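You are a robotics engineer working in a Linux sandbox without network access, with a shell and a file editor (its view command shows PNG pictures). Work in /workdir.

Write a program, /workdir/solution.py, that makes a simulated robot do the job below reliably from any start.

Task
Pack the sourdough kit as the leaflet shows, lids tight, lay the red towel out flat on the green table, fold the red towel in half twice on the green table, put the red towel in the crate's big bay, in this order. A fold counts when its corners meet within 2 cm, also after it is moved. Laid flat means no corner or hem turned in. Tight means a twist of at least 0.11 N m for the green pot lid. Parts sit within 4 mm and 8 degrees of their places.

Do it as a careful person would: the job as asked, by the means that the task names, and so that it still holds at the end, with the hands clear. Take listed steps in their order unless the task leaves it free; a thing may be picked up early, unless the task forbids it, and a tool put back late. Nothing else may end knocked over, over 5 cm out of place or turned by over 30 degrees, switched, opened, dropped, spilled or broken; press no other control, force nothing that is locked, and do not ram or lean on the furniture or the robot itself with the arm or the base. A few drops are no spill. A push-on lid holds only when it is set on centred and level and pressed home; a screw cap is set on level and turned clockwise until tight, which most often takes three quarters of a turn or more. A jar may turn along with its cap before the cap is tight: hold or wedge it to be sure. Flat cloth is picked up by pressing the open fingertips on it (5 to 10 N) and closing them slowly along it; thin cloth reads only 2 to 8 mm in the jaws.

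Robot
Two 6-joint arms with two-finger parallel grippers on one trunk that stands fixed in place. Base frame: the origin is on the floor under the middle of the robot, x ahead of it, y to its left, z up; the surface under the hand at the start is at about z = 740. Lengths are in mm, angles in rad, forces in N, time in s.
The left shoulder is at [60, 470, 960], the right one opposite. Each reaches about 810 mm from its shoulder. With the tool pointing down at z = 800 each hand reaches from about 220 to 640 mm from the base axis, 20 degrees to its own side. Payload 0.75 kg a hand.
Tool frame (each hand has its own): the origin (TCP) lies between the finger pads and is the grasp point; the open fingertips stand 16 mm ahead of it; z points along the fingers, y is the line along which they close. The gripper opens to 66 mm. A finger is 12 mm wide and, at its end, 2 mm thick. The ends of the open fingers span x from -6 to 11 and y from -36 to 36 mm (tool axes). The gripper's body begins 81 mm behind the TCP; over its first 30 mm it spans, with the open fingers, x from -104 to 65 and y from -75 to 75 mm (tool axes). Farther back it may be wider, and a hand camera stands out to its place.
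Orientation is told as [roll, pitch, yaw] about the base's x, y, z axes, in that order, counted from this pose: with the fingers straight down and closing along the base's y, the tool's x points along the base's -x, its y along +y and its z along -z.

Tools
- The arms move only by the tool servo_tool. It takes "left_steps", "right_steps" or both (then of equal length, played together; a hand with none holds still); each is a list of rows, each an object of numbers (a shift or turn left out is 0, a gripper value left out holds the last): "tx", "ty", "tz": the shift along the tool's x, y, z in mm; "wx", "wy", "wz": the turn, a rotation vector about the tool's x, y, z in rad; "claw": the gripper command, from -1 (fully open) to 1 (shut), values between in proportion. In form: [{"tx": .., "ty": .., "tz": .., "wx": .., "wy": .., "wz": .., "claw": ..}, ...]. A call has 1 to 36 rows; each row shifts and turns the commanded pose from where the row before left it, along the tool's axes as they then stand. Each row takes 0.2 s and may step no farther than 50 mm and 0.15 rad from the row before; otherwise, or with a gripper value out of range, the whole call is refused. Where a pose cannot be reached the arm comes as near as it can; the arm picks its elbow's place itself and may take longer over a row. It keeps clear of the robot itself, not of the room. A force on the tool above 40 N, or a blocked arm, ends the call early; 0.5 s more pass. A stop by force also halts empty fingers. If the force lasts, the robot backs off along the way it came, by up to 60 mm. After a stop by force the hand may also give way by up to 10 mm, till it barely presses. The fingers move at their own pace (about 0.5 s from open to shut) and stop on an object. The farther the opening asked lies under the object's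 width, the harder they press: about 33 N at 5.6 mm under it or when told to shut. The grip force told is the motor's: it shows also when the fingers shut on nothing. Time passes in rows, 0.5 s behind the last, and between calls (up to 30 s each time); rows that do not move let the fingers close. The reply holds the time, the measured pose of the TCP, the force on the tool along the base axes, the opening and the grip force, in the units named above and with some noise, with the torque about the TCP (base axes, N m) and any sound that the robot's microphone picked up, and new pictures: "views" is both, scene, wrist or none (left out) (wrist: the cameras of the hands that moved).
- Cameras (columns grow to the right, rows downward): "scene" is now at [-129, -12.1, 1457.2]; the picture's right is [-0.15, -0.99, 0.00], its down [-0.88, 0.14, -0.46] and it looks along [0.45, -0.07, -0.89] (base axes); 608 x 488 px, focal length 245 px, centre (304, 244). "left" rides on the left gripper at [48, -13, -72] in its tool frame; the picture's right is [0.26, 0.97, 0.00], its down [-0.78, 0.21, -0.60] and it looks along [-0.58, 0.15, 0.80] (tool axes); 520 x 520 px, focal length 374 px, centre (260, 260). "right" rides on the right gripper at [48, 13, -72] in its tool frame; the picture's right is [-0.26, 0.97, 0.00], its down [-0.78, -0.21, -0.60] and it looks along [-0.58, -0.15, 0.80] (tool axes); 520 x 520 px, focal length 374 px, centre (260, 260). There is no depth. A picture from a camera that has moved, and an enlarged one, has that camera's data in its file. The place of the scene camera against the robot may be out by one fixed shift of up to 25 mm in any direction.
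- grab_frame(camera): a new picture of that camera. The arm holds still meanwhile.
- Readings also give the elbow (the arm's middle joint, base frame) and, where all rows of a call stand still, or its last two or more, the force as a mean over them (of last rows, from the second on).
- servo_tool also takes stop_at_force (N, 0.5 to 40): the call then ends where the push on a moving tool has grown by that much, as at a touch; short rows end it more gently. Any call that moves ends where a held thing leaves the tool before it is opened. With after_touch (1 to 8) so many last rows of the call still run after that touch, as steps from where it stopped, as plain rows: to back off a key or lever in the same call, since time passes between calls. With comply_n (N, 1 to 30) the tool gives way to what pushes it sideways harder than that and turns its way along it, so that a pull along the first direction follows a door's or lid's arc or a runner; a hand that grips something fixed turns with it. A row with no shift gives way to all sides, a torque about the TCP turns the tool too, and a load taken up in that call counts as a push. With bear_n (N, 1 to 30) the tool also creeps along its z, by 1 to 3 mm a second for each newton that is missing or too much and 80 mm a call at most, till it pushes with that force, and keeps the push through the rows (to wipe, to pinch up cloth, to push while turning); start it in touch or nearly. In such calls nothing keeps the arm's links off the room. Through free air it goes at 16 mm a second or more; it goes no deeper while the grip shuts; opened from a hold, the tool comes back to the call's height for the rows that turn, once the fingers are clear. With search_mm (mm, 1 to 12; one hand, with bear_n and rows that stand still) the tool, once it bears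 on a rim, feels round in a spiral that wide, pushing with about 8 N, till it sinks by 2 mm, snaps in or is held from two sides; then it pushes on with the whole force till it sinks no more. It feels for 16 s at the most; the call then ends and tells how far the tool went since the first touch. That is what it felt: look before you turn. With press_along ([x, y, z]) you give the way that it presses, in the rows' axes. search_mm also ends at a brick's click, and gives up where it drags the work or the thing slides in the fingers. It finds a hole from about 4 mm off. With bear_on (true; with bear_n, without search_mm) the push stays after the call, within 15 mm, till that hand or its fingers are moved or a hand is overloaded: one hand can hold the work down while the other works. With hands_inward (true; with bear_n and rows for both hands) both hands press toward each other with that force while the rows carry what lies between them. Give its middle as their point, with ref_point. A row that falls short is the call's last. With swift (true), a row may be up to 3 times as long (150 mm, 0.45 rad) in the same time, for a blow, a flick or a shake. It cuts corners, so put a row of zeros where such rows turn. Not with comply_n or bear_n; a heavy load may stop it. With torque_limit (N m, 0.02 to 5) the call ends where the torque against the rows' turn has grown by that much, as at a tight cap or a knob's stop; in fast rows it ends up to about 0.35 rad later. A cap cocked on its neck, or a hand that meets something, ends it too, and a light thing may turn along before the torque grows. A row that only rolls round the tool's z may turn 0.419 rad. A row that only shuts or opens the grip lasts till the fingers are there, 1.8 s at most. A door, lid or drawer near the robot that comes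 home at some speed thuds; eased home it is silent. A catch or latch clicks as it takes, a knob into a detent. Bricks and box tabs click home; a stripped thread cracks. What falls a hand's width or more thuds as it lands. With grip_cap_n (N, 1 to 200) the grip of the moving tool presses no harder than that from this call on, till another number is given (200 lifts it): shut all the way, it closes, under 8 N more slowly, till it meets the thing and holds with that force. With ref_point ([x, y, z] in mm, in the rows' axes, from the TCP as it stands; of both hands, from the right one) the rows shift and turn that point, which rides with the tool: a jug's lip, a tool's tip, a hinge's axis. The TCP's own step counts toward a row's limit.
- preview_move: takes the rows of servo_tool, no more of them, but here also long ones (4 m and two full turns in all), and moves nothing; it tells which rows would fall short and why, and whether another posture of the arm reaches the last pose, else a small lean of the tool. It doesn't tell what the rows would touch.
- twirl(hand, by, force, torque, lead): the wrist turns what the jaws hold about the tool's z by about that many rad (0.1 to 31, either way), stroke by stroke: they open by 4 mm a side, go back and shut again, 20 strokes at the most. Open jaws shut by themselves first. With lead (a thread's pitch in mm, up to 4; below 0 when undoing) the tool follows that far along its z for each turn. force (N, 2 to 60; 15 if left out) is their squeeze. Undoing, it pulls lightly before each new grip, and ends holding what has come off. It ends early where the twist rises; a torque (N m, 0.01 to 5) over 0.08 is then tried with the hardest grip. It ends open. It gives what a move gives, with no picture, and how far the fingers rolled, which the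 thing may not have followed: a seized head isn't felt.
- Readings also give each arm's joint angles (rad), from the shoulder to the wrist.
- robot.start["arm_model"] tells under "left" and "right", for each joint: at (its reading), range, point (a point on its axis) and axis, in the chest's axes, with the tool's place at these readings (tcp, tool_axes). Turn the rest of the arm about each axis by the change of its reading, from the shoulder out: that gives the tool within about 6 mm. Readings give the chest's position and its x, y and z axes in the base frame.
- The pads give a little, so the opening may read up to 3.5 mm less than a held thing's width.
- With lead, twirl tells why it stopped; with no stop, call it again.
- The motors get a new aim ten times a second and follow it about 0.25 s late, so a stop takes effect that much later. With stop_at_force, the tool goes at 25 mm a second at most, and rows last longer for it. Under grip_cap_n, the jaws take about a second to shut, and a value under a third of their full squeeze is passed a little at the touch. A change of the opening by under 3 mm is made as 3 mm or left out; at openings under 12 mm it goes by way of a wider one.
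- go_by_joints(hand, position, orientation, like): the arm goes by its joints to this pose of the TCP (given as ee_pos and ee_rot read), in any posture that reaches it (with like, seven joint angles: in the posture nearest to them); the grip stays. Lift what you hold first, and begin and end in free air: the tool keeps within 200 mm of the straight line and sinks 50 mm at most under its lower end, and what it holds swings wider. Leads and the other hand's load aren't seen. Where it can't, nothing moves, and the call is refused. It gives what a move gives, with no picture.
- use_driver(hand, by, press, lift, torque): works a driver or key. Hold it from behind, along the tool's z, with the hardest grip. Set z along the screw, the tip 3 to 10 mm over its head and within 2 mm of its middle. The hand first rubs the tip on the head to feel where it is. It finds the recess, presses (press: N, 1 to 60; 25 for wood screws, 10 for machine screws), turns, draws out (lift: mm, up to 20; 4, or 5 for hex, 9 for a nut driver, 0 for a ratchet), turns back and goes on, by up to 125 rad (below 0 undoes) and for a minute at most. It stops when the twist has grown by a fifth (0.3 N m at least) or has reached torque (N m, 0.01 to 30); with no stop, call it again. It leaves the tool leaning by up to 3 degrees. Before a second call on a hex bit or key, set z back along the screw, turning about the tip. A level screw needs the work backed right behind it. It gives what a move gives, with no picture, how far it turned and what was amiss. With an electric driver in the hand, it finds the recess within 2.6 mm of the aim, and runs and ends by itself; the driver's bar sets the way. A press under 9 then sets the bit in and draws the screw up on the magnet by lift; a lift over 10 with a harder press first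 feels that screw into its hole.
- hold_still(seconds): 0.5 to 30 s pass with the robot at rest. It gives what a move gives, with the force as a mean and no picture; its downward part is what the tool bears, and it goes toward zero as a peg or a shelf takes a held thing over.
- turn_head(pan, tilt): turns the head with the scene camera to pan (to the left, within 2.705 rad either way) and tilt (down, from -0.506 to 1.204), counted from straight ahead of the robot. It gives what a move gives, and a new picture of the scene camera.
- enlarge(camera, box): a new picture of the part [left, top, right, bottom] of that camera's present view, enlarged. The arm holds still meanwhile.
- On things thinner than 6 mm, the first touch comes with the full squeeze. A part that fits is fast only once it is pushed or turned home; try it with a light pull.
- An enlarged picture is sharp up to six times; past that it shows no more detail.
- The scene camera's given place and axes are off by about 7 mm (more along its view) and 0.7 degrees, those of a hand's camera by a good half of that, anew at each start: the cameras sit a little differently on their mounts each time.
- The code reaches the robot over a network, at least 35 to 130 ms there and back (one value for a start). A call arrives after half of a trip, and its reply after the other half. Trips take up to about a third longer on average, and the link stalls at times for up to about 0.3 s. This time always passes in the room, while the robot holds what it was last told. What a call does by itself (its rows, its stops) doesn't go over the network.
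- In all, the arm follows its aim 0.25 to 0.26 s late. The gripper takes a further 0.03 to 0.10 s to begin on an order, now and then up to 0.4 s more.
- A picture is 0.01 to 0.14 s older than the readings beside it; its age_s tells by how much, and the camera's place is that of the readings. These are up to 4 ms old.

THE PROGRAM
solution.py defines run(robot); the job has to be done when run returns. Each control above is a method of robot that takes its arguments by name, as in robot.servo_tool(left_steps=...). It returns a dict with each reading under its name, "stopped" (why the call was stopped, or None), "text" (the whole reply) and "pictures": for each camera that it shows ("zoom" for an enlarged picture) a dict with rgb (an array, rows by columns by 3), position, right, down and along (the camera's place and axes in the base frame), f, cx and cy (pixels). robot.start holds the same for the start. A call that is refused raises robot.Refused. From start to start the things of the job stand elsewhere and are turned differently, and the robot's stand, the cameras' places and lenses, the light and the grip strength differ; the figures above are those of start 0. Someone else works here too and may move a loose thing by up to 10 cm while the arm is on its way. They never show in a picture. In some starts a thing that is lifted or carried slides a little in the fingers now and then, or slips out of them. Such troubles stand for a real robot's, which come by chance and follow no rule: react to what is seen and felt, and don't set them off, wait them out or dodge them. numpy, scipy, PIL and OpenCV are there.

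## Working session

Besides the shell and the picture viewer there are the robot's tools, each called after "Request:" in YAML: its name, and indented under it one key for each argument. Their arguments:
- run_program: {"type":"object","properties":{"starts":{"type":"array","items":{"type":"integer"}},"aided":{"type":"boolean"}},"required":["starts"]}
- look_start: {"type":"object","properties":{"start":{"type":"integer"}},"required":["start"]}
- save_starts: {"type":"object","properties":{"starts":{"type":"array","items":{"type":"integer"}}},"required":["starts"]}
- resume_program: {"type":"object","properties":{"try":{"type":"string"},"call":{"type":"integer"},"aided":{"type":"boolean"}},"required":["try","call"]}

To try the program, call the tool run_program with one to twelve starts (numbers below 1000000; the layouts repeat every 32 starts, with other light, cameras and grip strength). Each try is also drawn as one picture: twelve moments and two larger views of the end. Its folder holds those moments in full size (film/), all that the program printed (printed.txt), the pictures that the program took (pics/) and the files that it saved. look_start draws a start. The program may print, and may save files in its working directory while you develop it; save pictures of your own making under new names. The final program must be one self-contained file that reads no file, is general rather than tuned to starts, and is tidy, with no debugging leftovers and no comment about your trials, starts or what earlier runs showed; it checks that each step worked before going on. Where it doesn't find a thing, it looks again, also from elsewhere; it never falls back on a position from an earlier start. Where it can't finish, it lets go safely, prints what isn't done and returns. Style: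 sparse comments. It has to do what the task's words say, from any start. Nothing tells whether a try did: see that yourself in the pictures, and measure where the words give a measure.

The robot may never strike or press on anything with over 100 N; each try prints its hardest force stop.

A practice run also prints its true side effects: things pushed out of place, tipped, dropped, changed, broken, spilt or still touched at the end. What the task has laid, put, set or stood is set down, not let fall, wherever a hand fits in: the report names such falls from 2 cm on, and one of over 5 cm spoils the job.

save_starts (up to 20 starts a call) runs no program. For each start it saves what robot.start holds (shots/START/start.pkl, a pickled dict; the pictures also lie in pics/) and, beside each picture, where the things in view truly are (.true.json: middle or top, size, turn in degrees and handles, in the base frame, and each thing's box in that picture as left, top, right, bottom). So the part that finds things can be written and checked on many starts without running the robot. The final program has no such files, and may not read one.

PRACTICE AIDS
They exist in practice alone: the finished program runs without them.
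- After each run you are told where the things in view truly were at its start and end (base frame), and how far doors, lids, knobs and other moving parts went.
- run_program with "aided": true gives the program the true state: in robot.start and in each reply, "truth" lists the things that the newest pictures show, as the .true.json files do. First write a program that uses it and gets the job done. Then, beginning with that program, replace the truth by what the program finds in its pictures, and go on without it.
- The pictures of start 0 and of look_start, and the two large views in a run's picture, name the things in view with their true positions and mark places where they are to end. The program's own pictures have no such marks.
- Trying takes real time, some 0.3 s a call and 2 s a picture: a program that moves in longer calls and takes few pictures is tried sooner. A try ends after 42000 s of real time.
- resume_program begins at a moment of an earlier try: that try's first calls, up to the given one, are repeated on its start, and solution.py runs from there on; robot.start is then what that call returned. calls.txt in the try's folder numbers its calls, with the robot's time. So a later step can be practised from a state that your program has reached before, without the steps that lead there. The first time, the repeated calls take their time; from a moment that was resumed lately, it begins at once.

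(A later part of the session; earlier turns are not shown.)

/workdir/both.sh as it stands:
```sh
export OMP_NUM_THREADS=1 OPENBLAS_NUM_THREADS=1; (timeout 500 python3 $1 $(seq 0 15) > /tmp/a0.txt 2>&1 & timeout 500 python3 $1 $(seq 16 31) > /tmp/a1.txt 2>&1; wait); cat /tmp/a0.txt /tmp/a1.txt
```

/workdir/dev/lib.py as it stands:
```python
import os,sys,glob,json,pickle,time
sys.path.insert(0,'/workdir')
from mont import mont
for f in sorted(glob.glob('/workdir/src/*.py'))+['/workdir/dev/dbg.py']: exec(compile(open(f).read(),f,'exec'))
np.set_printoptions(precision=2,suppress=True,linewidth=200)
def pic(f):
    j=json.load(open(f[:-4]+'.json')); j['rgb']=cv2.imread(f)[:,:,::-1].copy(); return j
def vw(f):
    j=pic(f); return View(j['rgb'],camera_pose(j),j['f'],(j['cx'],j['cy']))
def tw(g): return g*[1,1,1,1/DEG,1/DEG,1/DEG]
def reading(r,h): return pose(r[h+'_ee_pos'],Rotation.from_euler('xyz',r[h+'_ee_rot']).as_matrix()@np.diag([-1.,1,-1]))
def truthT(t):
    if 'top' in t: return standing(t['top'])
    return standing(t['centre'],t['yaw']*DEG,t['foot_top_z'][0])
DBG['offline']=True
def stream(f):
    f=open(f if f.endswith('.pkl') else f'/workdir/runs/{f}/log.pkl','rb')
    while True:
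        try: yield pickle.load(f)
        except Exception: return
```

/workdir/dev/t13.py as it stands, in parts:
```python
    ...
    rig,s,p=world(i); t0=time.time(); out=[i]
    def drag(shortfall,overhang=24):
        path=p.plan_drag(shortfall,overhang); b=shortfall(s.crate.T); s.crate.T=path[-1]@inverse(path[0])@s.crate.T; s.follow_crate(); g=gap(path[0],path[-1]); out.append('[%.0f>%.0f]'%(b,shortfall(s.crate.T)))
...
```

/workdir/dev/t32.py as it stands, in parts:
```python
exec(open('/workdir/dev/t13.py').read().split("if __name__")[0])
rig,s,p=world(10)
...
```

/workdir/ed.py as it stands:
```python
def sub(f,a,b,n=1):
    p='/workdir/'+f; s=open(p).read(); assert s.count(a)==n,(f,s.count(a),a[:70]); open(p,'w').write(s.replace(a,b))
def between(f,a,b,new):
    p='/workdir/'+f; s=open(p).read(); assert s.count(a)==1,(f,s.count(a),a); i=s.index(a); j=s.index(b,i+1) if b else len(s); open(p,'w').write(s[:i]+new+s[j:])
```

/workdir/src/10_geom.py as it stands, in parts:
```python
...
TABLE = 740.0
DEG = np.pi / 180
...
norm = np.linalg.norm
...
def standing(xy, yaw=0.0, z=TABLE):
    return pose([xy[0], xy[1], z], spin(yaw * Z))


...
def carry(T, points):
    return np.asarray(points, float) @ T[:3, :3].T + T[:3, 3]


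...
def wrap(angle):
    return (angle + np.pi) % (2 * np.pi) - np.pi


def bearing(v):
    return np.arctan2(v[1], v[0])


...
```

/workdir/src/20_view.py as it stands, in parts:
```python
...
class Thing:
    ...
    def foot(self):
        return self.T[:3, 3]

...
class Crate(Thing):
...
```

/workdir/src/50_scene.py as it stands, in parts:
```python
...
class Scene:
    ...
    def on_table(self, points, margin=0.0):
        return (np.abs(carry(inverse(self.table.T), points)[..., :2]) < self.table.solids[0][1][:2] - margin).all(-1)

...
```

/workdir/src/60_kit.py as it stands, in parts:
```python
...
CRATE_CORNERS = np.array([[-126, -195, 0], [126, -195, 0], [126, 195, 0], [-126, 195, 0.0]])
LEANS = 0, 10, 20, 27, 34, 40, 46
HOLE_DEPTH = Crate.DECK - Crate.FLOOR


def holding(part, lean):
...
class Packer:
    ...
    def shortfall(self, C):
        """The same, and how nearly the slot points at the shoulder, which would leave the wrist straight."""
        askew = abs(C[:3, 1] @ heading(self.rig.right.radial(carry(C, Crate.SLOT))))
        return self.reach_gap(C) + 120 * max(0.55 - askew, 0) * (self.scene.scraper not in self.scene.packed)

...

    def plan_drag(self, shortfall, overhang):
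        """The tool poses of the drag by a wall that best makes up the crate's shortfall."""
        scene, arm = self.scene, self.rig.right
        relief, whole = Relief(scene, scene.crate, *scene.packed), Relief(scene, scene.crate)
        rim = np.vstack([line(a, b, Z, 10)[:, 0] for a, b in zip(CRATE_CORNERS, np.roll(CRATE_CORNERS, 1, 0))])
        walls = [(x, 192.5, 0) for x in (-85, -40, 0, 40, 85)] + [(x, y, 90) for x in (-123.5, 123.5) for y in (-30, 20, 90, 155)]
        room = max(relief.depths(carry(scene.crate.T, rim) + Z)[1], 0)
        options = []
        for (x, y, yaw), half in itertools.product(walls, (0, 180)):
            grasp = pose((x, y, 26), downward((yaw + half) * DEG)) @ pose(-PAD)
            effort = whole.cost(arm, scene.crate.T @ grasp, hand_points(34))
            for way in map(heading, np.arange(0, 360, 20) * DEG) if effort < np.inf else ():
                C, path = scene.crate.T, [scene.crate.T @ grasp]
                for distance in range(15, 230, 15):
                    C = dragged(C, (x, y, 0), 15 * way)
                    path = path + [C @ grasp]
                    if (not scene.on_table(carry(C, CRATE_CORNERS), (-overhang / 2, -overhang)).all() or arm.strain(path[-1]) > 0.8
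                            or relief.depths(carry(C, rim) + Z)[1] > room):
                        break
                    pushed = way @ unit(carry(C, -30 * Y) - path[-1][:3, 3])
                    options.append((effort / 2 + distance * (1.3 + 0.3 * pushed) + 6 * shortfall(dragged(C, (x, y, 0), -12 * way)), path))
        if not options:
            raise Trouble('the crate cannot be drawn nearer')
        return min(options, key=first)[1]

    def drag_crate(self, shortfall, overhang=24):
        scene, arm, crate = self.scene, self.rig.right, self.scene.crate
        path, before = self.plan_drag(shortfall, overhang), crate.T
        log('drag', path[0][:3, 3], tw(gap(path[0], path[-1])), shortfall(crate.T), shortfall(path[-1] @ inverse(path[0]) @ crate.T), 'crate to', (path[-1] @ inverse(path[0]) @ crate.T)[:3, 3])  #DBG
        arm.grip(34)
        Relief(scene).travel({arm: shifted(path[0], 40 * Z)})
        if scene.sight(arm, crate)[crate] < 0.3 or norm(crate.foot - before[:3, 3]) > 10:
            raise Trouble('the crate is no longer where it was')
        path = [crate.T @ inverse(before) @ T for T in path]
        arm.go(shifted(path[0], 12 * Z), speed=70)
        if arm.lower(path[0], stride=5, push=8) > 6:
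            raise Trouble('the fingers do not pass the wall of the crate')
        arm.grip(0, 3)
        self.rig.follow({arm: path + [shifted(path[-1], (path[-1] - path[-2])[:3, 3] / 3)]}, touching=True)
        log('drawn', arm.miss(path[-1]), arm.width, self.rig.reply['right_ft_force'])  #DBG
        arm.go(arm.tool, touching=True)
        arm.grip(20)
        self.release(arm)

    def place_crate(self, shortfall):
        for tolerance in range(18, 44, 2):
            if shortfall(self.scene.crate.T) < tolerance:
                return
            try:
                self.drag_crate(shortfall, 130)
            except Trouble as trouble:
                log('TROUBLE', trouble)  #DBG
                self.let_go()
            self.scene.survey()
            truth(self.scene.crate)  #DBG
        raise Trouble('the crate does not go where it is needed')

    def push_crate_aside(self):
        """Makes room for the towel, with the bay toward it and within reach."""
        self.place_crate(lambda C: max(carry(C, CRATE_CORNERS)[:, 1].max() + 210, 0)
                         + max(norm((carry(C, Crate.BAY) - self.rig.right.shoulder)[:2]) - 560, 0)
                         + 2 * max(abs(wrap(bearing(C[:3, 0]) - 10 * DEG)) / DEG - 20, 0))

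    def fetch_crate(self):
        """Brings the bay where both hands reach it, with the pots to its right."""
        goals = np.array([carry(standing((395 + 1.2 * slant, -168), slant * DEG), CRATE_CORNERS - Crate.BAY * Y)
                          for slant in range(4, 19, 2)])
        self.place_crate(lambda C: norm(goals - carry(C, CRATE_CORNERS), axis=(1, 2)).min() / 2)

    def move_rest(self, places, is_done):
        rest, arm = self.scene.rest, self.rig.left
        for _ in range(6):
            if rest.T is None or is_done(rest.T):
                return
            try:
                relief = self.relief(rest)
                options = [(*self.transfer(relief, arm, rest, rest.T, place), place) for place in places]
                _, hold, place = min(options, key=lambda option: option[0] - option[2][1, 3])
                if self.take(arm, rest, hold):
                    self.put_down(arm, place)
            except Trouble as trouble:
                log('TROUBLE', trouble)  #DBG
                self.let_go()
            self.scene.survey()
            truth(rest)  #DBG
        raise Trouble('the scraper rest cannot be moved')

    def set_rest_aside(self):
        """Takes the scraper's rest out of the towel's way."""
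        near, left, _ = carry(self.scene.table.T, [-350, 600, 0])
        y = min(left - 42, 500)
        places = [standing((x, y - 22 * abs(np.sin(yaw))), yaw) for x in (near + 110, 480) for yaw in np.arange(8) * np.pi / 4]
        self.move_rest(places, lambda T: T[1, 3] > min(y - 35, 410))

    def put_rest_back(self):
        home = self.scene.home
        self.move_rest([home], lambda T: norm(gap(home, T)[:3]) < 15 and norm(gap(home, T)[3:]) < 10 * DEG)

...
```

```bash
cd /workdir && python3 - <<'E'
from ed import *
f='src/60_kit.py'
sub(f,'''    def plan_drag(self, shortfall, overhang):
        """The tool poses of the drag by a wall that best makes up the crate's shortfall."""''','''    def plan_drag(self, shortfall, base):
        """The tool poses of the drag by a wall that best makes up the crate's shortfall and keeps its base on the table."""''')
sub(f,"not scene.on_table(carry(C, CRATE_CORNERS), (-overhang / 2, -overhang)).all()","not scene.on_table(carry(C, base)).all()")
sub(f,"def drag_crate(self, shortfall, overhang=24):","def drag_crate(self, shortfall, base=0.9 * CRATE_CORNERS):")
sub(f,"self.plan_drag(shortfall, overhang)","self.plan_drag(shortfall, base)")
sub(f,"self.drag_crate(shortfall, 130)","self.drag_crate(shortfall, CRATE_CORNERS * (0.45, 0.6, 0) - 25 * Y)")
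between(f,'        self.place_crate(lambda C: max(carry(C, CRATE_CORNERS)','    def fetch_crate','''        limit = max(self.scene.table.foot[1] - 245, -210)
        self.place_crate(lambda C: np.maximum([carry(C, CRATE_CORNERS)[:, 1].max() - limit, 450 - C[0, 3],
                                               norm((carry(C, Crate.BAY) - self.rig.right.shoulder)[:2]) - 540,
                                               2 * abs(wrap(bearing(C[:3, 0]) - 10 * DEG)) / DEG - 40], 0).sum())

''')
sub(f,"key=lambda option: option[0] - option[2][1, 3])","key=lambda option: option[0] - option[2][:3, 3] @ ASIDE)")
between(f,'        y = min(left - 42, 500)','    def put_rest_back','''        corner = np.array([max(near + 55, 295), min(left - 32, 500), TABLE])
        places = [standing(corner + (x, -22 * abs(np.sin(yaw)), 0), yaw) for x in (0, 70, 140) for yaw in np.arange(8) * np.pi / 4]
        self.move_rest(places, lambda T: T[:3, 3] @ ASIDE > min(corner @ ASIDE - 30, 240))

''')
sub(f,"HOLE_DEPTH = Crate.DECK - Crate.FLOOR\n","HOLE_DEPTH = Crate.DECK - Crate.FLOOR\nASIDE = np.array([-0.4, 1, 0])  # the way out of the towel's lane\n")
sub('dev/t13.py','overhang=24','overhang=.9*CRATE_CORNERS')
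E
bash both.sh dev/t13.py | cut -c1-260; hops=1 bash both.sh dev/t13.py | cut -c1-200
```

```text
0 blade 1 23 aside [296>235] [235>161] [161>130] [130>64] [64>6] ([456, -416], -8, 'edge', (-670.0)) rest l0 [305 498] fetch [200>9] l0 4s
1 blade 2 2 aside [232>107] [107>87] [87>85] [85>89] [89>83] [83>85] [85>89] [89>87] [87>84] [84>83] [83>83] [83>84] [84>89] TROUBLE the crate does not go where it is needed 3s
2 blade 2 4 aside [356>219] [219>155] [155>123] [123>58] [58>19] ([531, -435], -19, 'edge', (-620.0)) rest l0 [305 500] fetch [259>42] [42>14] l0 4s
3 [53>0] blade 0 4 aside [155>0] ([525, -486], -6, 'edge', (-720.0)) rest l0 [305 448] fetch [287>64] [64>10] l0 3s
4 [85>0] blade 2 1 aside [414>240] [240>167] [167>92] [92>53] [53>39] [39>39] [39>40] [40>38] [38>45] [45>38] [38>35] ([451, -424], 39, 'edge', (-570.0)) rest [417 414] fetch [216>13] 8s
5 [32>0] blade 3 2 aside [160>124] [124>85] [85>46] [46>0] ([506, -533], -7, 'edge', (-770.0)) rest l0 [295 398] fetch [324>101] [101>9] l0 4s
6 blade 1 2 aside [235>92] [92>49] [49>0] ([471, -469], -8, 'edge', (-720.0)) rest l0 [305 448] fetch [254>37] [37>7] l0 4s
7 [82>0] blade 2 2 aside [96>12] ([567, -480], 35, 'edge', (-670.0)) rest l0 [295 498] fetch [295>81] [81>7] l0 4s
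8 [147>5] blade 1 5 aside [285>219] [219>140] [140>71] [71>15] ([460, -434], 33, 'edge', (-670.0)) rest l0 [295 498] fetch [218>10] l0 5s
9 [79>0] blade 1 2 aside [123>46] [46>2] ([592, -439], 28, 'edge', (-720.0)) rest l0 [305 448] fetch [267>49] [49>9] l0 5s
10 [128>16] blade 1 10 aside [120>15] ([518, -366], 12, 'edge', (-520.0)) rest [305 435] fetch [164>15] 2s
11 [205>59] [59>0] blade 3 4 aside [398>233] [233>161] [161>88] [88>53] [53>42] [42>39] [39>39] [39>38] [38>38] [38>38] ([496, -429], 45, 'edge', (-570.0)) rest l0 [355 500] fetch [238>43] [43>11] l0 10s
12 blade 3 1 aside [240>191] [191>127] [127>53] [53>6] ([513, -445], -13, 'edge', (-720.0)) rest l0 [305 448] fetch [251>44] [44>16] l0 4s
13 blade 1 12 aside [316>244] [244>168] [168>117] [117>33] [33>0] ([497, -470], -8, 'edge', (-770.0)) rest l0 [295 398] fetch [263>40] [40>13] l0 5s
14 [122>0] blade 2 2 aside [131>45] [45>44] [44>40] [40>45] [45>42] [42>39] [39>38] [38>38] [38>38] [38>37] ([470, -428], 43, 'edge', (-570.0)) rest l0 [305 500] fetch [229>24] [24>10] l0 9s
15 [149>0] blade 4 3 aside [132>45] [45>0] ([524, -546], 28, 'edge', (-820.0)) rest l0 [305 348] fetch [334>111] [111>7] l0 5s
16 [63>0] blade 2 4 aside [370>237] [237>166] [166>91] [91>52] [52>38] [38>38] [38>38] [38>39] [39>39] [39>44] [44>36] ([455, -424], 40, 'edge', (-570.0)) rest [368 425] fetch [218>13] 8s
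17 blade 3 2 aside [239>103] [103>70] [70>9] ([446, -463], -12, 'edge', (-620.0)) rest l0 [305 500] fetch [247>38] [38>8] l0 3s
18 [53>0] blade 2 2 aside [98>18] ([572, -444], 39, 'edge', (-620.0)) rest l0 [305 500] fetch [270>66] [66>12] l0 4s
19 blade 1 11 aside [145>0] ([572, -374], 0, 'edge', (-520.0)) rest [409 494] fetch [214>8] 1s
20 [135>0] blade 1 3 aside [265>210] [210>133] [133>71] [71>36] [36>0] ([549, -453], 26, 'edge', (-670.0)) rest l0 [305 498] fetch [256>46] [46>10] l0 7s
21 [74>0] blade 1 3 aside [138>44] [44>4] ([487, -440], 31, 'edge', (-720.0)) rest l0 [305 448] fetch [226>23] [23>8] l0 4s
22 [54>0] blade 5 5 aside [260>191] [191>113] [113>39] [39>0] ([466, -473], 29, 'edge', (-770.0)) rest l0 [295 398] fetch [253>43] [43>10] l0 6s
23 blade 2 1 aside [155>20] [20>0] ([455, -419], -7, 'edge', (-620.0)) rest l0 [305 500] fetch [202>12] l0 2s
24 blade 2 2 aside [200>90] [90>88] [88>83] [83>83] [83>83] [83>83] [83>61] [61>33] ([419, -371], -7, 'edge', (-520.0)) rest l0 [305 500] fetch [150>12] l0 3s
25 [58>1] blade 2 5 aside [94>21] [21>0] ([532, -414], 3, 'edge', (-570.0)) rest l0 [305 500] fetch [218>17] l0 3s
26 blade 2 2 aside [329>107] [107>83] [83>79] [79>78] [78>78] [78>76] [76>75] [75>42] [42>0] ([453, -426], 0, 'edge', (-570.0)) rest l0 [295 500] fetch [204>26] [26>7] l0 5s
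27 blade 2 5 aside ([485, -457], 25, 'edge', (-670.0)) rest l0 [305 498] fetch [237>23] [23>14] l0 2s
28 blade 1 2 aside [261>118] [118>80] [80>3] ([455, -449], -11, 'edge', (-620.0)) rest l0 [305 500] fetch [234>21] [21>7] l0 3s
29 [58>0] blade 2 7 aside [536>274] [274>258] [258>198] [198>112] [112>61] [61>39] [39>39] [39>38] [38>37] [37>39] [39>38] ([466, -430], 46, 'edge', (-570.0)) rest [349 444] fetch [235>30] [30>11] 10s
30 blade 1 4 aside [341>213] [213>146] [146>114] [114>48] [48>21] ([504, -434], -19, 'edge', (-620.0)) rest l0 [305 500] fetch [247>41] [41>6] l0 4s
31 blade 0 7 aside [274>203] [203>135] [135>57] [57>20] ([441, -472], 35, 'edge', (-770.0)) rest l0 [295 398] fetch [256>37] [37>10] l0 6s
0 blade 1 23 l0 r10 | l20 r0 | l0 r10 | l20 r0 | l10 r0 | l20 r0 | l20 r0 | l20 r0 | l20 r0 | 3s
1 blade 2 2 l0 r0 | l0 r0 | l0 r0 | l0 r0 | l0 r0 | l10 r0 | l0 r0 | l0 r0 | l0 r0 | 2s
2 blade 2 4 l0 r10 | l0 r20 | l0 r10 | l27 r10 | l0 r10 | l40 r0 | l0 r10 | l0 r10 | l0 r10 | 4s
3 [53>0] blade 0 4 l0 r0 | r27 | l0 r0 | l10 r0 | l0 r0 | l0 r0 | r34 r10 | l27 r0 | r27 | 3s
4 [85>0] blade 2 1 l10 r0 | l10 r0 | l10 r0 | l10 r0 | l27 r0 | l20 r0 | l20 r0 | l0 r0 | l0 r0 | 5s
5 [32>0] blade 3 2 l0 r0 | l10 r0 | r27 | r10 | r10 | l0 r0 | l0 r0 | l0 r0 | r27 | 2s
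6 blade 1 2 l20 r0 | l34 r10 | l20 r0 | l0 r0 | r20 | l10 r0 | l0 r10 | l0 r0 | l10 r0 | 3s
7 [82>0] blade 2 2 l0 r0 | l20 r0 | r20 | l0 r10 | r27 | l0 r0 | r27 | l0 r0 | r27 | 3s
8 [147>5] blade 1 5 l10 r0 | l0 r10 | r27 | l0 r0 | r27 | l0 r0 | r27 | l0 r0 | l0 r0 | 2s
9 [79>0] blade 1 2 l20 r0 | l20 r0 | l0 r0 | l0 r10 | r20 | l0 r0 | r27 | l0 r10 | r10 | 3s
10 [128>16] blade 1 10 l10 r0 | l20 r0 | l10 r0 | l10 r0 | l34 r0 | l10 r0 | l10 r0 | l10 r0 | l20 r0 | 4s
11 [205>59] [59>0] blade 3 4 l20 r0 | l40 r20 | l40 r10 | l20 r0 | l20 r0 | l20 r0 | l20 r0 | l20 r0 | l20 r0 | 7s
12 blade 3 1 r20 | l20 r20 | l0 r0 | r20 | r10 | l20 r0 | l0 r0 | r10 | l0 r0 | 1s
13 blade 1 12 r20 | l0 r0 | r10 | l20 r0 | l10 r0 | r0 | l0 r0 | l0 r0 | l0 r0 | 2s
14 [122>0] blade 2 2 l10 r0 | l27 r0 | l20 r0 | l20 r0 | l10 r0 | l27 r0 | l20 r0 | l20 r0 | l20 r0 | 4s
15 [149>0] blade 4 3 l46 r0 | r27 | r0 | l27 r0 | r10 | l0 r0 | l0 r0 | r27 | r34 r0 | 3s
16 [63>0] blade 2 4 l20 r0 | l46 r0 | l20 r0 | l20 r0 | l20 r0 | l20 r0 | l20 r0 | l20 r0 | l20 r0 | 4s
17 blade 3 2 r27 | l27 r0 | l20 r0 | l34 r0 | l20 r0 | l20 r0 | l20 r0 | l0 r20 | l0 r27 | 3s
18 [53>0] blade 2 2 l20 r0 | l34 r0 | l20 r0 | l20 r0 | l20 r0 | r34 r0 | l20 r0 | l0 r20 | l20 r0 | 4s
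19 blade 1 11 l10 r0 | l10 r0 | l10 r0 | l10 r0 | l10 r0 | l10 r0 | l10 r0 | l10 r0 | l10 r0 | 2s
20 [135>0] blade 1 3 l0 r10 | l0 r20 | l10 r10 | r20 | l0 r10 | l20 r0 | r20 | l0 r0 | l0 r0 | 4s
21 [74>0] blade 1 3 l0 r0 | l0 r0 | l27 r0 | l0 r0 | l10 r0 | l0 r0 | r27 | l0 r0 | r27 | 3s
22 [54>0] blade 5 5 l0 r0 | l34 r0 | r34 r0 | l0 r0 | l20 r0 | l0 r0 | r10 | l0 r0 | l0 r0 | 3s
23 blade 2 1 l27 r0 | l10 r10 | l0 r0 | l0 r0 | l0 r0 | l20 r0 | l0 r0 | l0 r0 | r27 | 2s
24 blade 2 2 l10 r0 | l10 r0 | l10 r0 | l10 r0 | l20 r0 | l10 r0 | l10 r0 | l10 r0 | l10 r0 | 2s
25 [58>1] blade 2 5 l20 r0 | l20 r0 | l20 r0 | r40 r0 | l20 r0 | l10 r0 | l10 r0 | l10 r0 | l10 r0 | 3s
26 blade 2 2 l10 r0 | l20 r0 | l10 r0 | l20 r0 | l20 r0 | l20 r0 | l20 r0 | l20 r0 | l20 r0 | 4s
27 blade 2 5 l27 r0 | l27 r10 | r27 | l40 r10 | r20 | l0 r0 | l0 r10 | l0 r10 | l0 r10 | 2s
28 blade 1 2 l0 r20 | l40 r0 | l20 r0 | l20 r0 | l20 r0 | l20 r0 | l0 r20 | l0 r20 | l0 r27 | 3s
29 [58>0] blade 2 7 l0 r10 | l0 r27 | l27 r10 | l20 r10 | l0 r10 | l10 r0 | l0 r20 | l0 r20 | l0 r20 | 8s
30 blade 1 4 l20 r0 | l27 r0 | l27 r0 | l20 r0 | l34 r0 | l27 r0 | l0 r20 | l20 r0 | l20 r0 | 3s
31 blade 0 7 l20 r0 | l20 r10 | l0 r0 | r10 | r27 | l0 r0 | l0 r0 | l0 r0 | r0 | 2s
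```

```bash
cd /workdir && wc -l src/*.py && cat src/10_geom.py src/20_view.py
```

```text
    95 src/10_geom.py
   396 src/20_view.py
    40 src/30_kin.py
   265 src/40_rig.py
   311 src/50_scene.py
    82 src/55_plan.py
   503 src/60_kit.py
   110 src/70_towel.py
   396 src/75_fold.py
  2198 total
"""Packs the sourdough kit, lays out and folds the red towel and puts it in the crate's bay."""
import collections
import contextlib
import itertools

import cv2
import numpy as np
from scipy import ndimage, stats
from scipy.spatial import cKDTree
from scipy.spatial.transform import Rotation

TABLE = 740.0
DEG = np.pi / 180
X, Y, Z = np.eye(3)
norm = np.linalg.norm


class Trouble(Exception):
    """A step did not work."""


# ---------------------------------------------------------------- geometry

def first(option):
    return option[0]


def spin(vector):
    return cv2.Rodrigues(np.asarray(vector, float))[0]


def pose(p=(0, 0, 0), R=np.eye(3)):
    T = np.eye(4)
    T[:3, :3], T[:3, 3] = R, p
    return T


def standing(xy, yaw=0.0, z=TABLE):
    return pose([xy[0], xy[1], z], spin(yaw * Z))


def inverse(T):
    return pose(-T[:3, :3].T @ T[:3, 3], T[:3, :3].T)


def carry(T, points):
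    return np.asarray(points, float) @ T[:3, :3].T + T[:3, 3]


def shifted(T, by):
    return pose(T[:3, 3] + by, T[:3, :3])


def nudged(T, twist):
    return pose(T[:3, 3] + twist[:3], spin(twist[3:]) @ T[:3, :3])


def gap(A, B):
    return np.r_[B[:3, 3] - A[:3, 3], Rotation.from_matrix(B[:3, :3] @ A[:3, :3].T).as_rotvec()]


def unit(v):
    v = np.asarray(v, float)
    return v / (norm(v, axis=-1, keepdims=True) + 1e-12)


def wrap(angle):
    return (angle + np.pi) % (2 * np.pi) - np.pi


def bearing(v):
    return np.arctan2(v[1], v[0])


def heading(angle):
    return np.array([np.cos(angle), np.sin(angle), 0.0])


def tilt(T):
    return np.arccos(np.clip(T[2, 2], -1, 1))


def settled(T, place):
    """The pose at that place, turned about its z as nearly like T as can be."""
    return place @ pose(R=spin(bearing(T[:3, 0] @ place[:3, :3]) * Z))


def spread(*sigmas):
    """Covariance of a twist from three deviations in mm and three in degrees."""
    return np.diag((np.array(sigmas, float) * [1, 1, 1, DEG, DEG, DEG] + 1e-5) ** 2)


def downward(yaw, lean=0.0):
    """Tool axes with the fingers pointing down, leaning toward the bearing yaw."""
    return spin(yaw * Z) @ spin((np.pi - lean) * Y)
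# ---------------------------------------------------------------- pictures

# Each tint is a stretch in the plane of log(R/G) and log(B/G), with a tolerance.
TINTS = {
    'table': ((-.22, -.13), (-.29, -.19), .10),
    'green': ((-.60, -.28), (-1.2, -.48), .19),
    'yellow': ((.17, -.72), (.32, -1.9), .20),
    'blue': ((-.36, .24), (-.8, .55), .20),
    'purple': ((.22, .22), (.65, .65), .16),
    'red': ((.66, -.13), (1.7, -.3), .24),
    'wood': ((.12, -.24), (.30, -.60), .11),
    'grey': ((.01, -.07), (-.01, .06), .10),
}


class View:
    """A picture and the pose T of its camera."""

    def __init__(self, rgb, T, f, centre):
        self.T, self.f, self.centre = T, f, np.asarray(centre) - 0.5
        self.rgb = cv2.GaussianBlur(np.asarray(rgb, np.float32), (0, 0), 0.8)
        self.size = np.array(self.rgb.shape[1::-1])
        self.clear = np.ones(self.rgb.shape[:2], np.float32)
        logs = np.log(self.rgb + 6)
        self.chroma = logs[..., ::2] - logs[..., 1:2]
        usual = np.float32([-.255, -.155])
        table = self.chroma[::4, ::4].reshape(-1, 2)
        table = table[norm(table - usual, axis=1) < .16]
        if len(table) > 200:
            self.chroma -= np.median(table, 0) - usual
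        self.maps = {}

    @property
    def eye(self):
        return self.T[:3, 3]

    def tint(self, name):
        if name not in self.maps:
            if name == 'white':
                self.maps[name] = self.tint('grey') * np.clip(self.rgb[..., 1] / 40 - 2, 0, 1)
            else:
                a, b, tolerance = map(np.float32, TINTS[name])
                along = np.clip((self.chroma - a) @ (b - a) / ((b - a) @ (b - a)), 0, 1)
                off = norm(self.chroma - a - along[..., None] * (b - a), axis=2)
                self.maps[name] = np.clip(2 - 1.5 * off / tolerance, 0, 1)
        return self.maps[name]

    def project(self, points):
        d = (np.asarray(points) - self.eye) @ self.T[:3, :3]
        return d[..., :2] / np.maximum(d[..., 2:], 1) * self.f + self.centre

    def onto(self, pixels, z):
        d = (np.asarray(pixels) - self.centre) / self.f @ self.T[:3, :2].T + self.T[:3, 2]
        return self.eye + d * (z - self.eye[2]) / d[..., 2:]

    def sees(self, points):
        return sample(self.clear, self.project(points)) > 0.99


def sample(image, pixels):
    grid = np.asarray(pixels, np.float32)
    if not grid.size:
        return np.zeros(grid.shape[:-1] + image.shape[2:])
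    values = cv2.remap(image, grid.reshape(-1, grid.shape[-2], 2), None, cv2.INTER_LINEAR)
    return values.reshape(grid.shape[:-1] + image.shape[2:])


def camera_pose(picture):
    axes = np.array([picture['right'], picture['down'], picture['along']], float).T
    return pose(picture['position'], Rotation.from_matrix(axes).as_matrix())


def blobs(mask, least):
    """The connected patches of a mask, largest first."""
    count, labels, stats, _ = cv2.connectedComponentsWithStats(np.uint8(mask))
    order = sorted(range(1, count), key=lambda k: -stats[k, 4])
    return [labels == k for k in order if stats[k, 4] >= least]


# ---------------------------------------------------------------- shapes

def drum(radius, low, high):
    return np.array([-radius, -radius, low]), np.array([radius, radius, high]), True


def block(low, high):
    return np.array(low, float), np.array(high, float), False


def line(a, b, out, step):
    """Edge samples: each a point, the edge's direction and the way out of the coloured side."""
    a, b = np.array(a, float), np.array(b, float)
    count = int(np.clip(norm(b - a) / step, 1, 120))
    points = a + (np.arange(count)[:, None] + 0.5) / count * (b - a)
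    return np.stack(np.broadcast_arrays(points, unit(b - a), out), 1)


def ring(centre, radius, step, outward=1.0, rise=0.0):
    angles = np.linspace(0, 2 * np.pi, int(2 * np.pi * radius / step) + 6, endpoint=False)
    radial = np.c_[np.cos(angles), np.sin(angles), 0 * angles]
    return np.stack([centre + radius * radial, np.cross(Z, radial), outward * radial + rise * Z], 1)


def drum_outline(low, high, eye, step):
    radius, edges = high[0], []
    for z, side in ((low[2], -1), (high[2], 1)):
        rim = ring(z * Z, radius, step, 0.7, 0.7 * side)
        wall_shows = rim[:, 0, :2] @ eye[:2] > radius ** 2
        edges.append(rim[wall_shows != (side * (eye[2] - z) > 0)])
    if norm(eye[:2]) > radius:
        for side in (-1, 1):
            out = heading(bearing(eye) + side * np.arccos(radius / norm(eye[:2])))
            edges.append(line(radius * out + low[2] * Z, radius * out + high[2] * Z, out, step))
    return edges


def block_outline(low, high, eye, step):
    faces = [(k, side, bound[k]) for k in range(3) for side, bound in ((-1, low), (1, high))]
    edges = []
    for i, si, ci in faces:
        for j, sj, cj in faces:
            if i != j and si * (eye[i] - ci) > 0 >= sj * (eye[j] - cj):
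                a, b, out = low.copy(), high.copy(), np.zeros(3)
                a[[i, j]] = b[[i, j]] = ci, cj
                out[[i, j]] = 0.7 * si, 0.7 * sj
                edges.append(line(a, b, out, step))
    return edges


class Thing:
    """A rigid thing made of drums and blocks; T is the pose of the middle of its foot."""

    def __init__(self, name, tint, solids, rims=(), seat=None):
        self.name, self.tint, self.solids, self.rims, self.seat = name, tint, solids, rims, seat
        self.is_round = solids[0][2]
        self.radius = max(high[0] for _, high, _ in solids)
        self.width = 2 * max(high[1] for _, high, _ in solids)
        self.height = max([high[2] for _, high, _ in solids] + [centre[2] for centre, _ in rims])
        self.turns = 24 if self.is_round else 2
        self.T, self.was_held = None, False

    @property
    def foot(self):
        return self.T[:3, 3]

    @property
    def middle(self):
        return carry(self.T, self.height / 2 * Z)

    @property
    def top(self):
        return max(carry(self.T, corners)[:, 2].max() for corners in self.corners())

    def girth(self, hold):
        """Its width between the fingers when hold is its pose in the tool frame."""
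        return self.height if abs(hold[1, 2]) > 0.7 else self.width

    def posed(self, middle, yaw, fallen):
        return pose(middle, spin(yaw * Z) @ spin(np.pi / 2 * fallen * X)) @ pose(-self.height / 2 * Z)

    def corners(self):
        """For each solid, points that span it, in the thing's own frame."""
        for low, high, is_round in self.solids:
            plan = (ring(0 * Z, high[0], 12)[:, 0, :2] if is_round else
                    [(x, y) for x in np.linspace(low[0], high[0], 5) for y in (low[1], high[1])])
            yield np.array([[x, y, z] for x, y in plan for z in (low[2], high[2])])

    def cast(self, eye, points):
        """Where the rays from the eye first meet the thing; 1 is at the points."""
        back = inverse(self.T)
        o = carry(back, eye)
        d = carry(back, points) - o + 1e-9
        nearest = np.full(len(d), np.inf)
        for low, high, is_round in self.solids:
            a, b = (low - o) / d, (high - o) / d
            near, far = np.minimum(a, b).max(1), np.maximum(a, b).min(1)
            if is_round:
                A, B = (d[:, :2] ** 2).sum(1), d[:, :2] @ o[:2]
                root = np.sqrt(np.maximum(B * B - A * (o[:2] @ o[:2] - high[0] ** 2), 0))
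                near, far = np.maximum(near, (-B - root) / A), np.minimum(far, (root - B) / A)
            nearest = np.where((0 < near) & (near < far), np.minimum(nearest, near), nearest)
        return nearest

    def contour(self, eye, step):
        return np.vstack([edge for low, high, is_round in self.solids
                          for edge in (drum_outline if is_round else block_outline)(low, high, eye, step)])

    def markings(self, step):
        return [ring(np.array(centre, float), radius, step, -1.0) for centre, radius in self.rims]

    def outline(self, view):
        step = 4 * norm(view.eye - self.middle) / view.f
        contour = self.contour(carry(inverse(self.T), view.eye), step)
        edges = np.vstack([contour] + self.markings(step)) @ self.T[:3, :3].T
        edges[:, 0] += self.foot
        meets = self.cast(view.eye, edges[:, 0] + 0.8 * edges[:, 2])
        return edges[np.where(np.arange(len(edges)) < len(contour), np.isinf(meets), meets > 0.999)]


class Crate(Thing):
    DECK, FLOOR = 23.0, 5.0
    HOLES = ((-78, -161, 27.3), (0, -161, 24.85), (78, -161, 22.4), (78, -95, 19.9), (-82, -95, 20.4))
    SLOT = np.array([0, -93.0, 0])
    BAY = np.array([0, 62.0, FLOOR])

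    def __init__(self):
        solids = [block((-126, -195, 0), (126, -65, self.DECK)), block((-126, 190, 0), (126, 195, 36)),
                  block((-126, -65, 0), (-121, 195, 36)), block((121, -65, 0), (126, 195, 36))]
        super().__init__('crate', 'wood', solids, [((x, y, self.DECK), r) for x, y, r in self.HOLES])

    def contour(self, eye, step):
        edges = super().contour(eye, step)
        inside = (np.abs(edges[:, 0, :2]) < (125, 194)).all(1)
        edges[inside, 0, 2] = np.maximum(edges[inside, 0, 2], self.FLOOR)
        return edges

    def markings(self, step):
        slot = self.SLOT + self.DECK * Z
        sides = [line(slot + side * across - along, slot + side * across + along, -side * unit(across), step)
                 for across, along in ((3.05 * Y, 40 * X), (41.3 * X, 2 * Y)) for side in (-1, 1)]
        return super().markings(step) + sides


class Table(Thing):
    def __init__(self):
        super().__init__('table', 'table', [block((-350, -600, -25), (350, 600, 0))])

    def contour(self, eye, step):
        edges = super().contour(eye, step)
        return edges[edges[:, 0, 2] > -0.1]


class Fingers(Thing):
    """The two wedges of a gripper, in its tool frame."""

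    def __init__(self, opening):
        super().__init__('fingers', 'grey', [drum(1, 0, 1)])
        self.opening, self.T = opening, pose()

    def hulls(self, view, length):
        for side in (-1, 1):
            corners = np.array([[x, side * (self.opening / 2 + y), 15.7 - d] for d in (0, length)
                                for x in (8.4 + .196 * d, -1.6 - .353 * d) for y in (.095 * d, 1.65 + .445 * d)])
            yield corners[cv2.convexHull(np.float32(view.project(corners)), returnPoints=False)[:, 0]]

    def outline(self, view):
        edges = np.vstack([line(a, b, unit(np.cross(b - a, a - view.eye)), 0.8)
                           for hull in self.hulls(view, 30) for a, b in zip(hull, np.roll(hull, -1, 0))])
        return edges[edges[:, 0, 2] > -6]

    def mask(self, view):
        for hull in self.hulls(view, 75):
            corners = np.int32(view.project(hull))
            cv2.fillConvexPoly(view.clear, corners, 0.0)
            cv2.polylines(view.clear, [corners], True, 0.0, 5)


# ---------------------------------------------------------------- fitting shapes to pictures

def trace(view, thing, others=()):
    """The thing's visible edge points, their pixels and their outward normals in the picture."""
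    edges = thing.outline(view)
    edges = edges[view.sees(edges[:, 0])]
    for other in others:
        if other is not thing:
            behind = np.inf if other.tint == thing.tint else 1.0
            edges = edges[(other.cast(view.eye, edges[:, 0] + 1.5 * edges[:, 2] + 1.5 * Z) >= behind)
                          & (other.cast(view.eye, edges[:, 0] - edges[:, 2] + 1.5 * Z) >= 1.0)]
    pixels = view.project(edges[:, 0])
    normals = unit(view.project(edges[:, 0] + edges[:, 1]) - pixels)[:, ::-1] * (1, -1)
    outward = ((view.project(edges[:, 0] + edges[:, 2]) - pixels) * normals).sum(1)
    return edges[:, 0], pixels, normals * np.sign(outward)[:, None]


def probe(view, tint, pixels, normals, reach, any_edge=False):
    """How far out along each normal the picture's edge lies, and how distinct it is (0 to 1)."""
    steps = np.arange(-reach - 3.5, reach + 3.6, 0.5)
    grid = pixels[:, None] + steps[:, None] * normals[:, None]
    beside = normals[:, None, ::-1] * (1.2, -1.2)
    rgb = (sample(view.rgb, grid + beside) + sample(view.rgb, grid - beside)) / 2
    member, clear = sample(view.tint(tint), grid), sample(view.clear, grid) > 0.99
    change = (rgb[:, 4:-8] - rgb[:, 8:-4]) / (rgb.mean((1, 2), keepdims=True) + 20)
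    contrast = norm(change, axis=2)
    fitting = np.maximum(member[:, :-12] - member[:, 12:], 0)
    if tint in ('wood', 'white'):
        fitting = np.maximum(fitting, member[:, :-12] * np.minimum(change[..., 0] * 8, 1))
    if any_edge:
        fitting = np.maximum(fitting, np.minimum(5 * contrast, 0.7))
    fitting *= clear[:, :-12] & clear[:, 12:]
    before, middle, after = contrast[:, :-2], contrast[:, 1:-1], contrast[:, 2:]
    fitting = fitting[:, 1:-1] * (middle >= np.maximum(before, after))
    offsets = steps[7:-7] + (after - before) / np.maximum(8 * middle - 4 * before - 4 * after, 1e-3)
    best = np.arange(len(pixels)), (middle * fitting * np.exp(-0.5 * (steps[7:-7] / reach) ** 2)).argmax(1)
    return np.clip(offsets[best], -reach, reach), fitting[best]


def match(view, traces, reach, width=3):
    """The shift of the traced outlines, within reach pixels, that best agrees with the tints."""
    span = np.arange(-(reach // width), reach // width + 1) * width
    shifts = np.stack(np.meshgrid(span, span), -1).reshape(-1, 1, 2)
    score, count = np.zeros(len(shifts)), 8
    for tint, (_, pixels, normals) in traces:
        if len(pixels):
            some = slice(None, None, 1 + len(pixels) // 120)
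            at, out = pixels[some] + shifts, width * normals[some]
            inside, outside = sample(view.tint(tint), at - out), sample(view.tint(tint), at + out)
            if tint == 'wood':
                darker = sample(view.rgb, at + out)[..., 0] / (sample(view.rgb, at - out)[..., 0] + 1)
                outside = outside * np.clip(5 * darker - 3.7, 0, 1)
            score += (inside * (1 - outside) * sample(view.clear, at + out)).sum(1)
            count += at.shape[1]
    best = score.argmax()
    return score[best] / count, shifts[best, 0]


def overlap(view, thing, others):
    """How well the thing's coloured faces cover the patch of its tint (0 to 1)."""
    steps = np.linspace(-0.72, 0.72, 40) * max(thing.height, thing.width)
    points = thing.middle + np.array(list(itertools.product(steps, steps))) @ view.T[:3, :2].T
    for other in others:
        if other is not thing:
            points = points[other.cast(view.eye, points) >= (np.inf if other.tint == thing.tint else 1.0)]
    points = points[view.sees(points)]
    depths = np.minimum(thing.cast(view.eye, points), 2)
    hits = carry(inverse(thing.T), view.eye + depths[:, None] * (points - view.eye))
    expected = depths < 2
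    for centre, radius in thing.rims:
        expected &= norm(hits - centre, axis=1) > radius + 1
    seen = sample(view.tint(thing.tint), view.project(points)) > 0.5
    return (expected & seen).sum() / ((expected | seen).sum() + 10)


def slide(view, thing, poses, shifts):
    """Leaves the thing at the pose and shift whose outline lies best on the picture's edges."""
    soft = cv2.GaussianBlur(np.log(view.rgb + 15), (0, 0), 2.5)
    slopes = [cv2.Sobel(soft, cv2.CV_32F, 1 - k, k) * view.clear[..., None] for k in (0, 1)]
    options = []
    for thing.T in poses:
        points, _, normals = (values[::3] for values in trace(view, thing))
        if len(points) > 8:
            pixels = view.project(points + shifts[:, None])
            across = norm(sum(sample(slopes[k], pixels) * normals[:, k, None] for k in (0, 1)), axis=2)
            scores = np.tanh(across / 0.5).mean(1) - 0.003 * norm(shifts, axis=1)
            options.append((scores.max(), shifted(thing.T, shifts[scores.argmax()])))
    thing.T = max(options, key=first, default=(0, thing.T))[1]


def aim(view, things, others, reach, rolls=(0,)):
    """Turns the camera so that the outlines of the things roughly cover them."""
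    start, options = view.T, []
    for roll in rolls:
        view.T = start @ pose(R=spin(roll * DEG * Z))
        score, shift = match(view, [(thing.tint, trace(view, thing, others)) for thing in things], reach, 4)
        options.append((score, view.T @ pose(R=spin(np.array([shift[1], -shift[0], 0]) * 0.85 / view.f))))
    view.T = max(options, key=first)[1]


def align(view, loose, others=(), camera=spread(0, 0, 0, 0, 0, 0), reaches=(6, 4, 2.5, 2), start=None, any_edge=False):
    """Moves the camera and the loose things ({thing: covariance}) till their edges meet the picture's.

    Returns the share of each thing's outline that was found, and the camera's new covariance."""
    bodies = [view] + list(loose)
    origins = [view.T if start is None else start] + [thing.T for thing in loose]
    prior = np.zeros((6 * len(bodies),) * 2)
    for k, covariance in enumerate([camera] + list(loose.values())):
        prior[6 * k:6 * k + 6, 6 * k:6 * k + 6] = np.linalg.inv(covariance)
    found, normal = dict.fromkeys(loose, 0.0), prior
    for reach in reaches:
        slopes, offsets, strengths = [], [], []
        for k, thing in enumerate(loose, 1):
            points, pixels, normals = trace(view, thing, others)
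            if len(points) < 4:
                continue
            offset, strength = probe(view, thing.tint, pixels, normals, reach, any_edge)
            found[thing] = ((strength > 0.3) & (np.abs(offset) < 1.5)).sum() / (len(points) + 8)
            depth = (points - view.eye) @ view.T[:3, 2]
            pull = np.c_[view.f * normals, -((pixels - view.centre) * normals).sum(1)] / depth[:, None]
            pull = pull @ view.T[:3, :3].T
            slope = np.zeros((len(points), len(prior)))
            slope[:, :6] = -np.c_[pull, np.cross(points - view.eye, pull)]
            slope[:, 6 * k:6 * k + 6] = np.c_[pull, np.cross(points - thing.foot, pull)]
            slopes.append(slope)
            offsets.append(offset)
            strengths.append(strength * (strength > 0.2))
        if not slopes:
            break
        slope, offset, strength = np.vstack(slopes), np.concatenate(offsets), np.concatenate(strengths)
        gone = np.concatenate([gap(origin, body.T) for origin, body in zip(origins, bodies)])
        step = np.zeros(len(prior))
        for scale in (1, 0.5, 0.35, 0.3):
            weight = strength / (1 + ((offset - slope @ step) / (scale * reach)) ** 2) ** 2
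            normal = slope.T @ (weight[:, None] * slope) + prior
            step = np.linalg.solve(normal, slope.T @ (weight * offset) - prior @ gone)
        for body, twist in zip(bodies, step.reshape(-1, 6)):
            body.T = nudged(body.T, twist)
    return found, np.linalg.inv(normal)[:6, :6]
```

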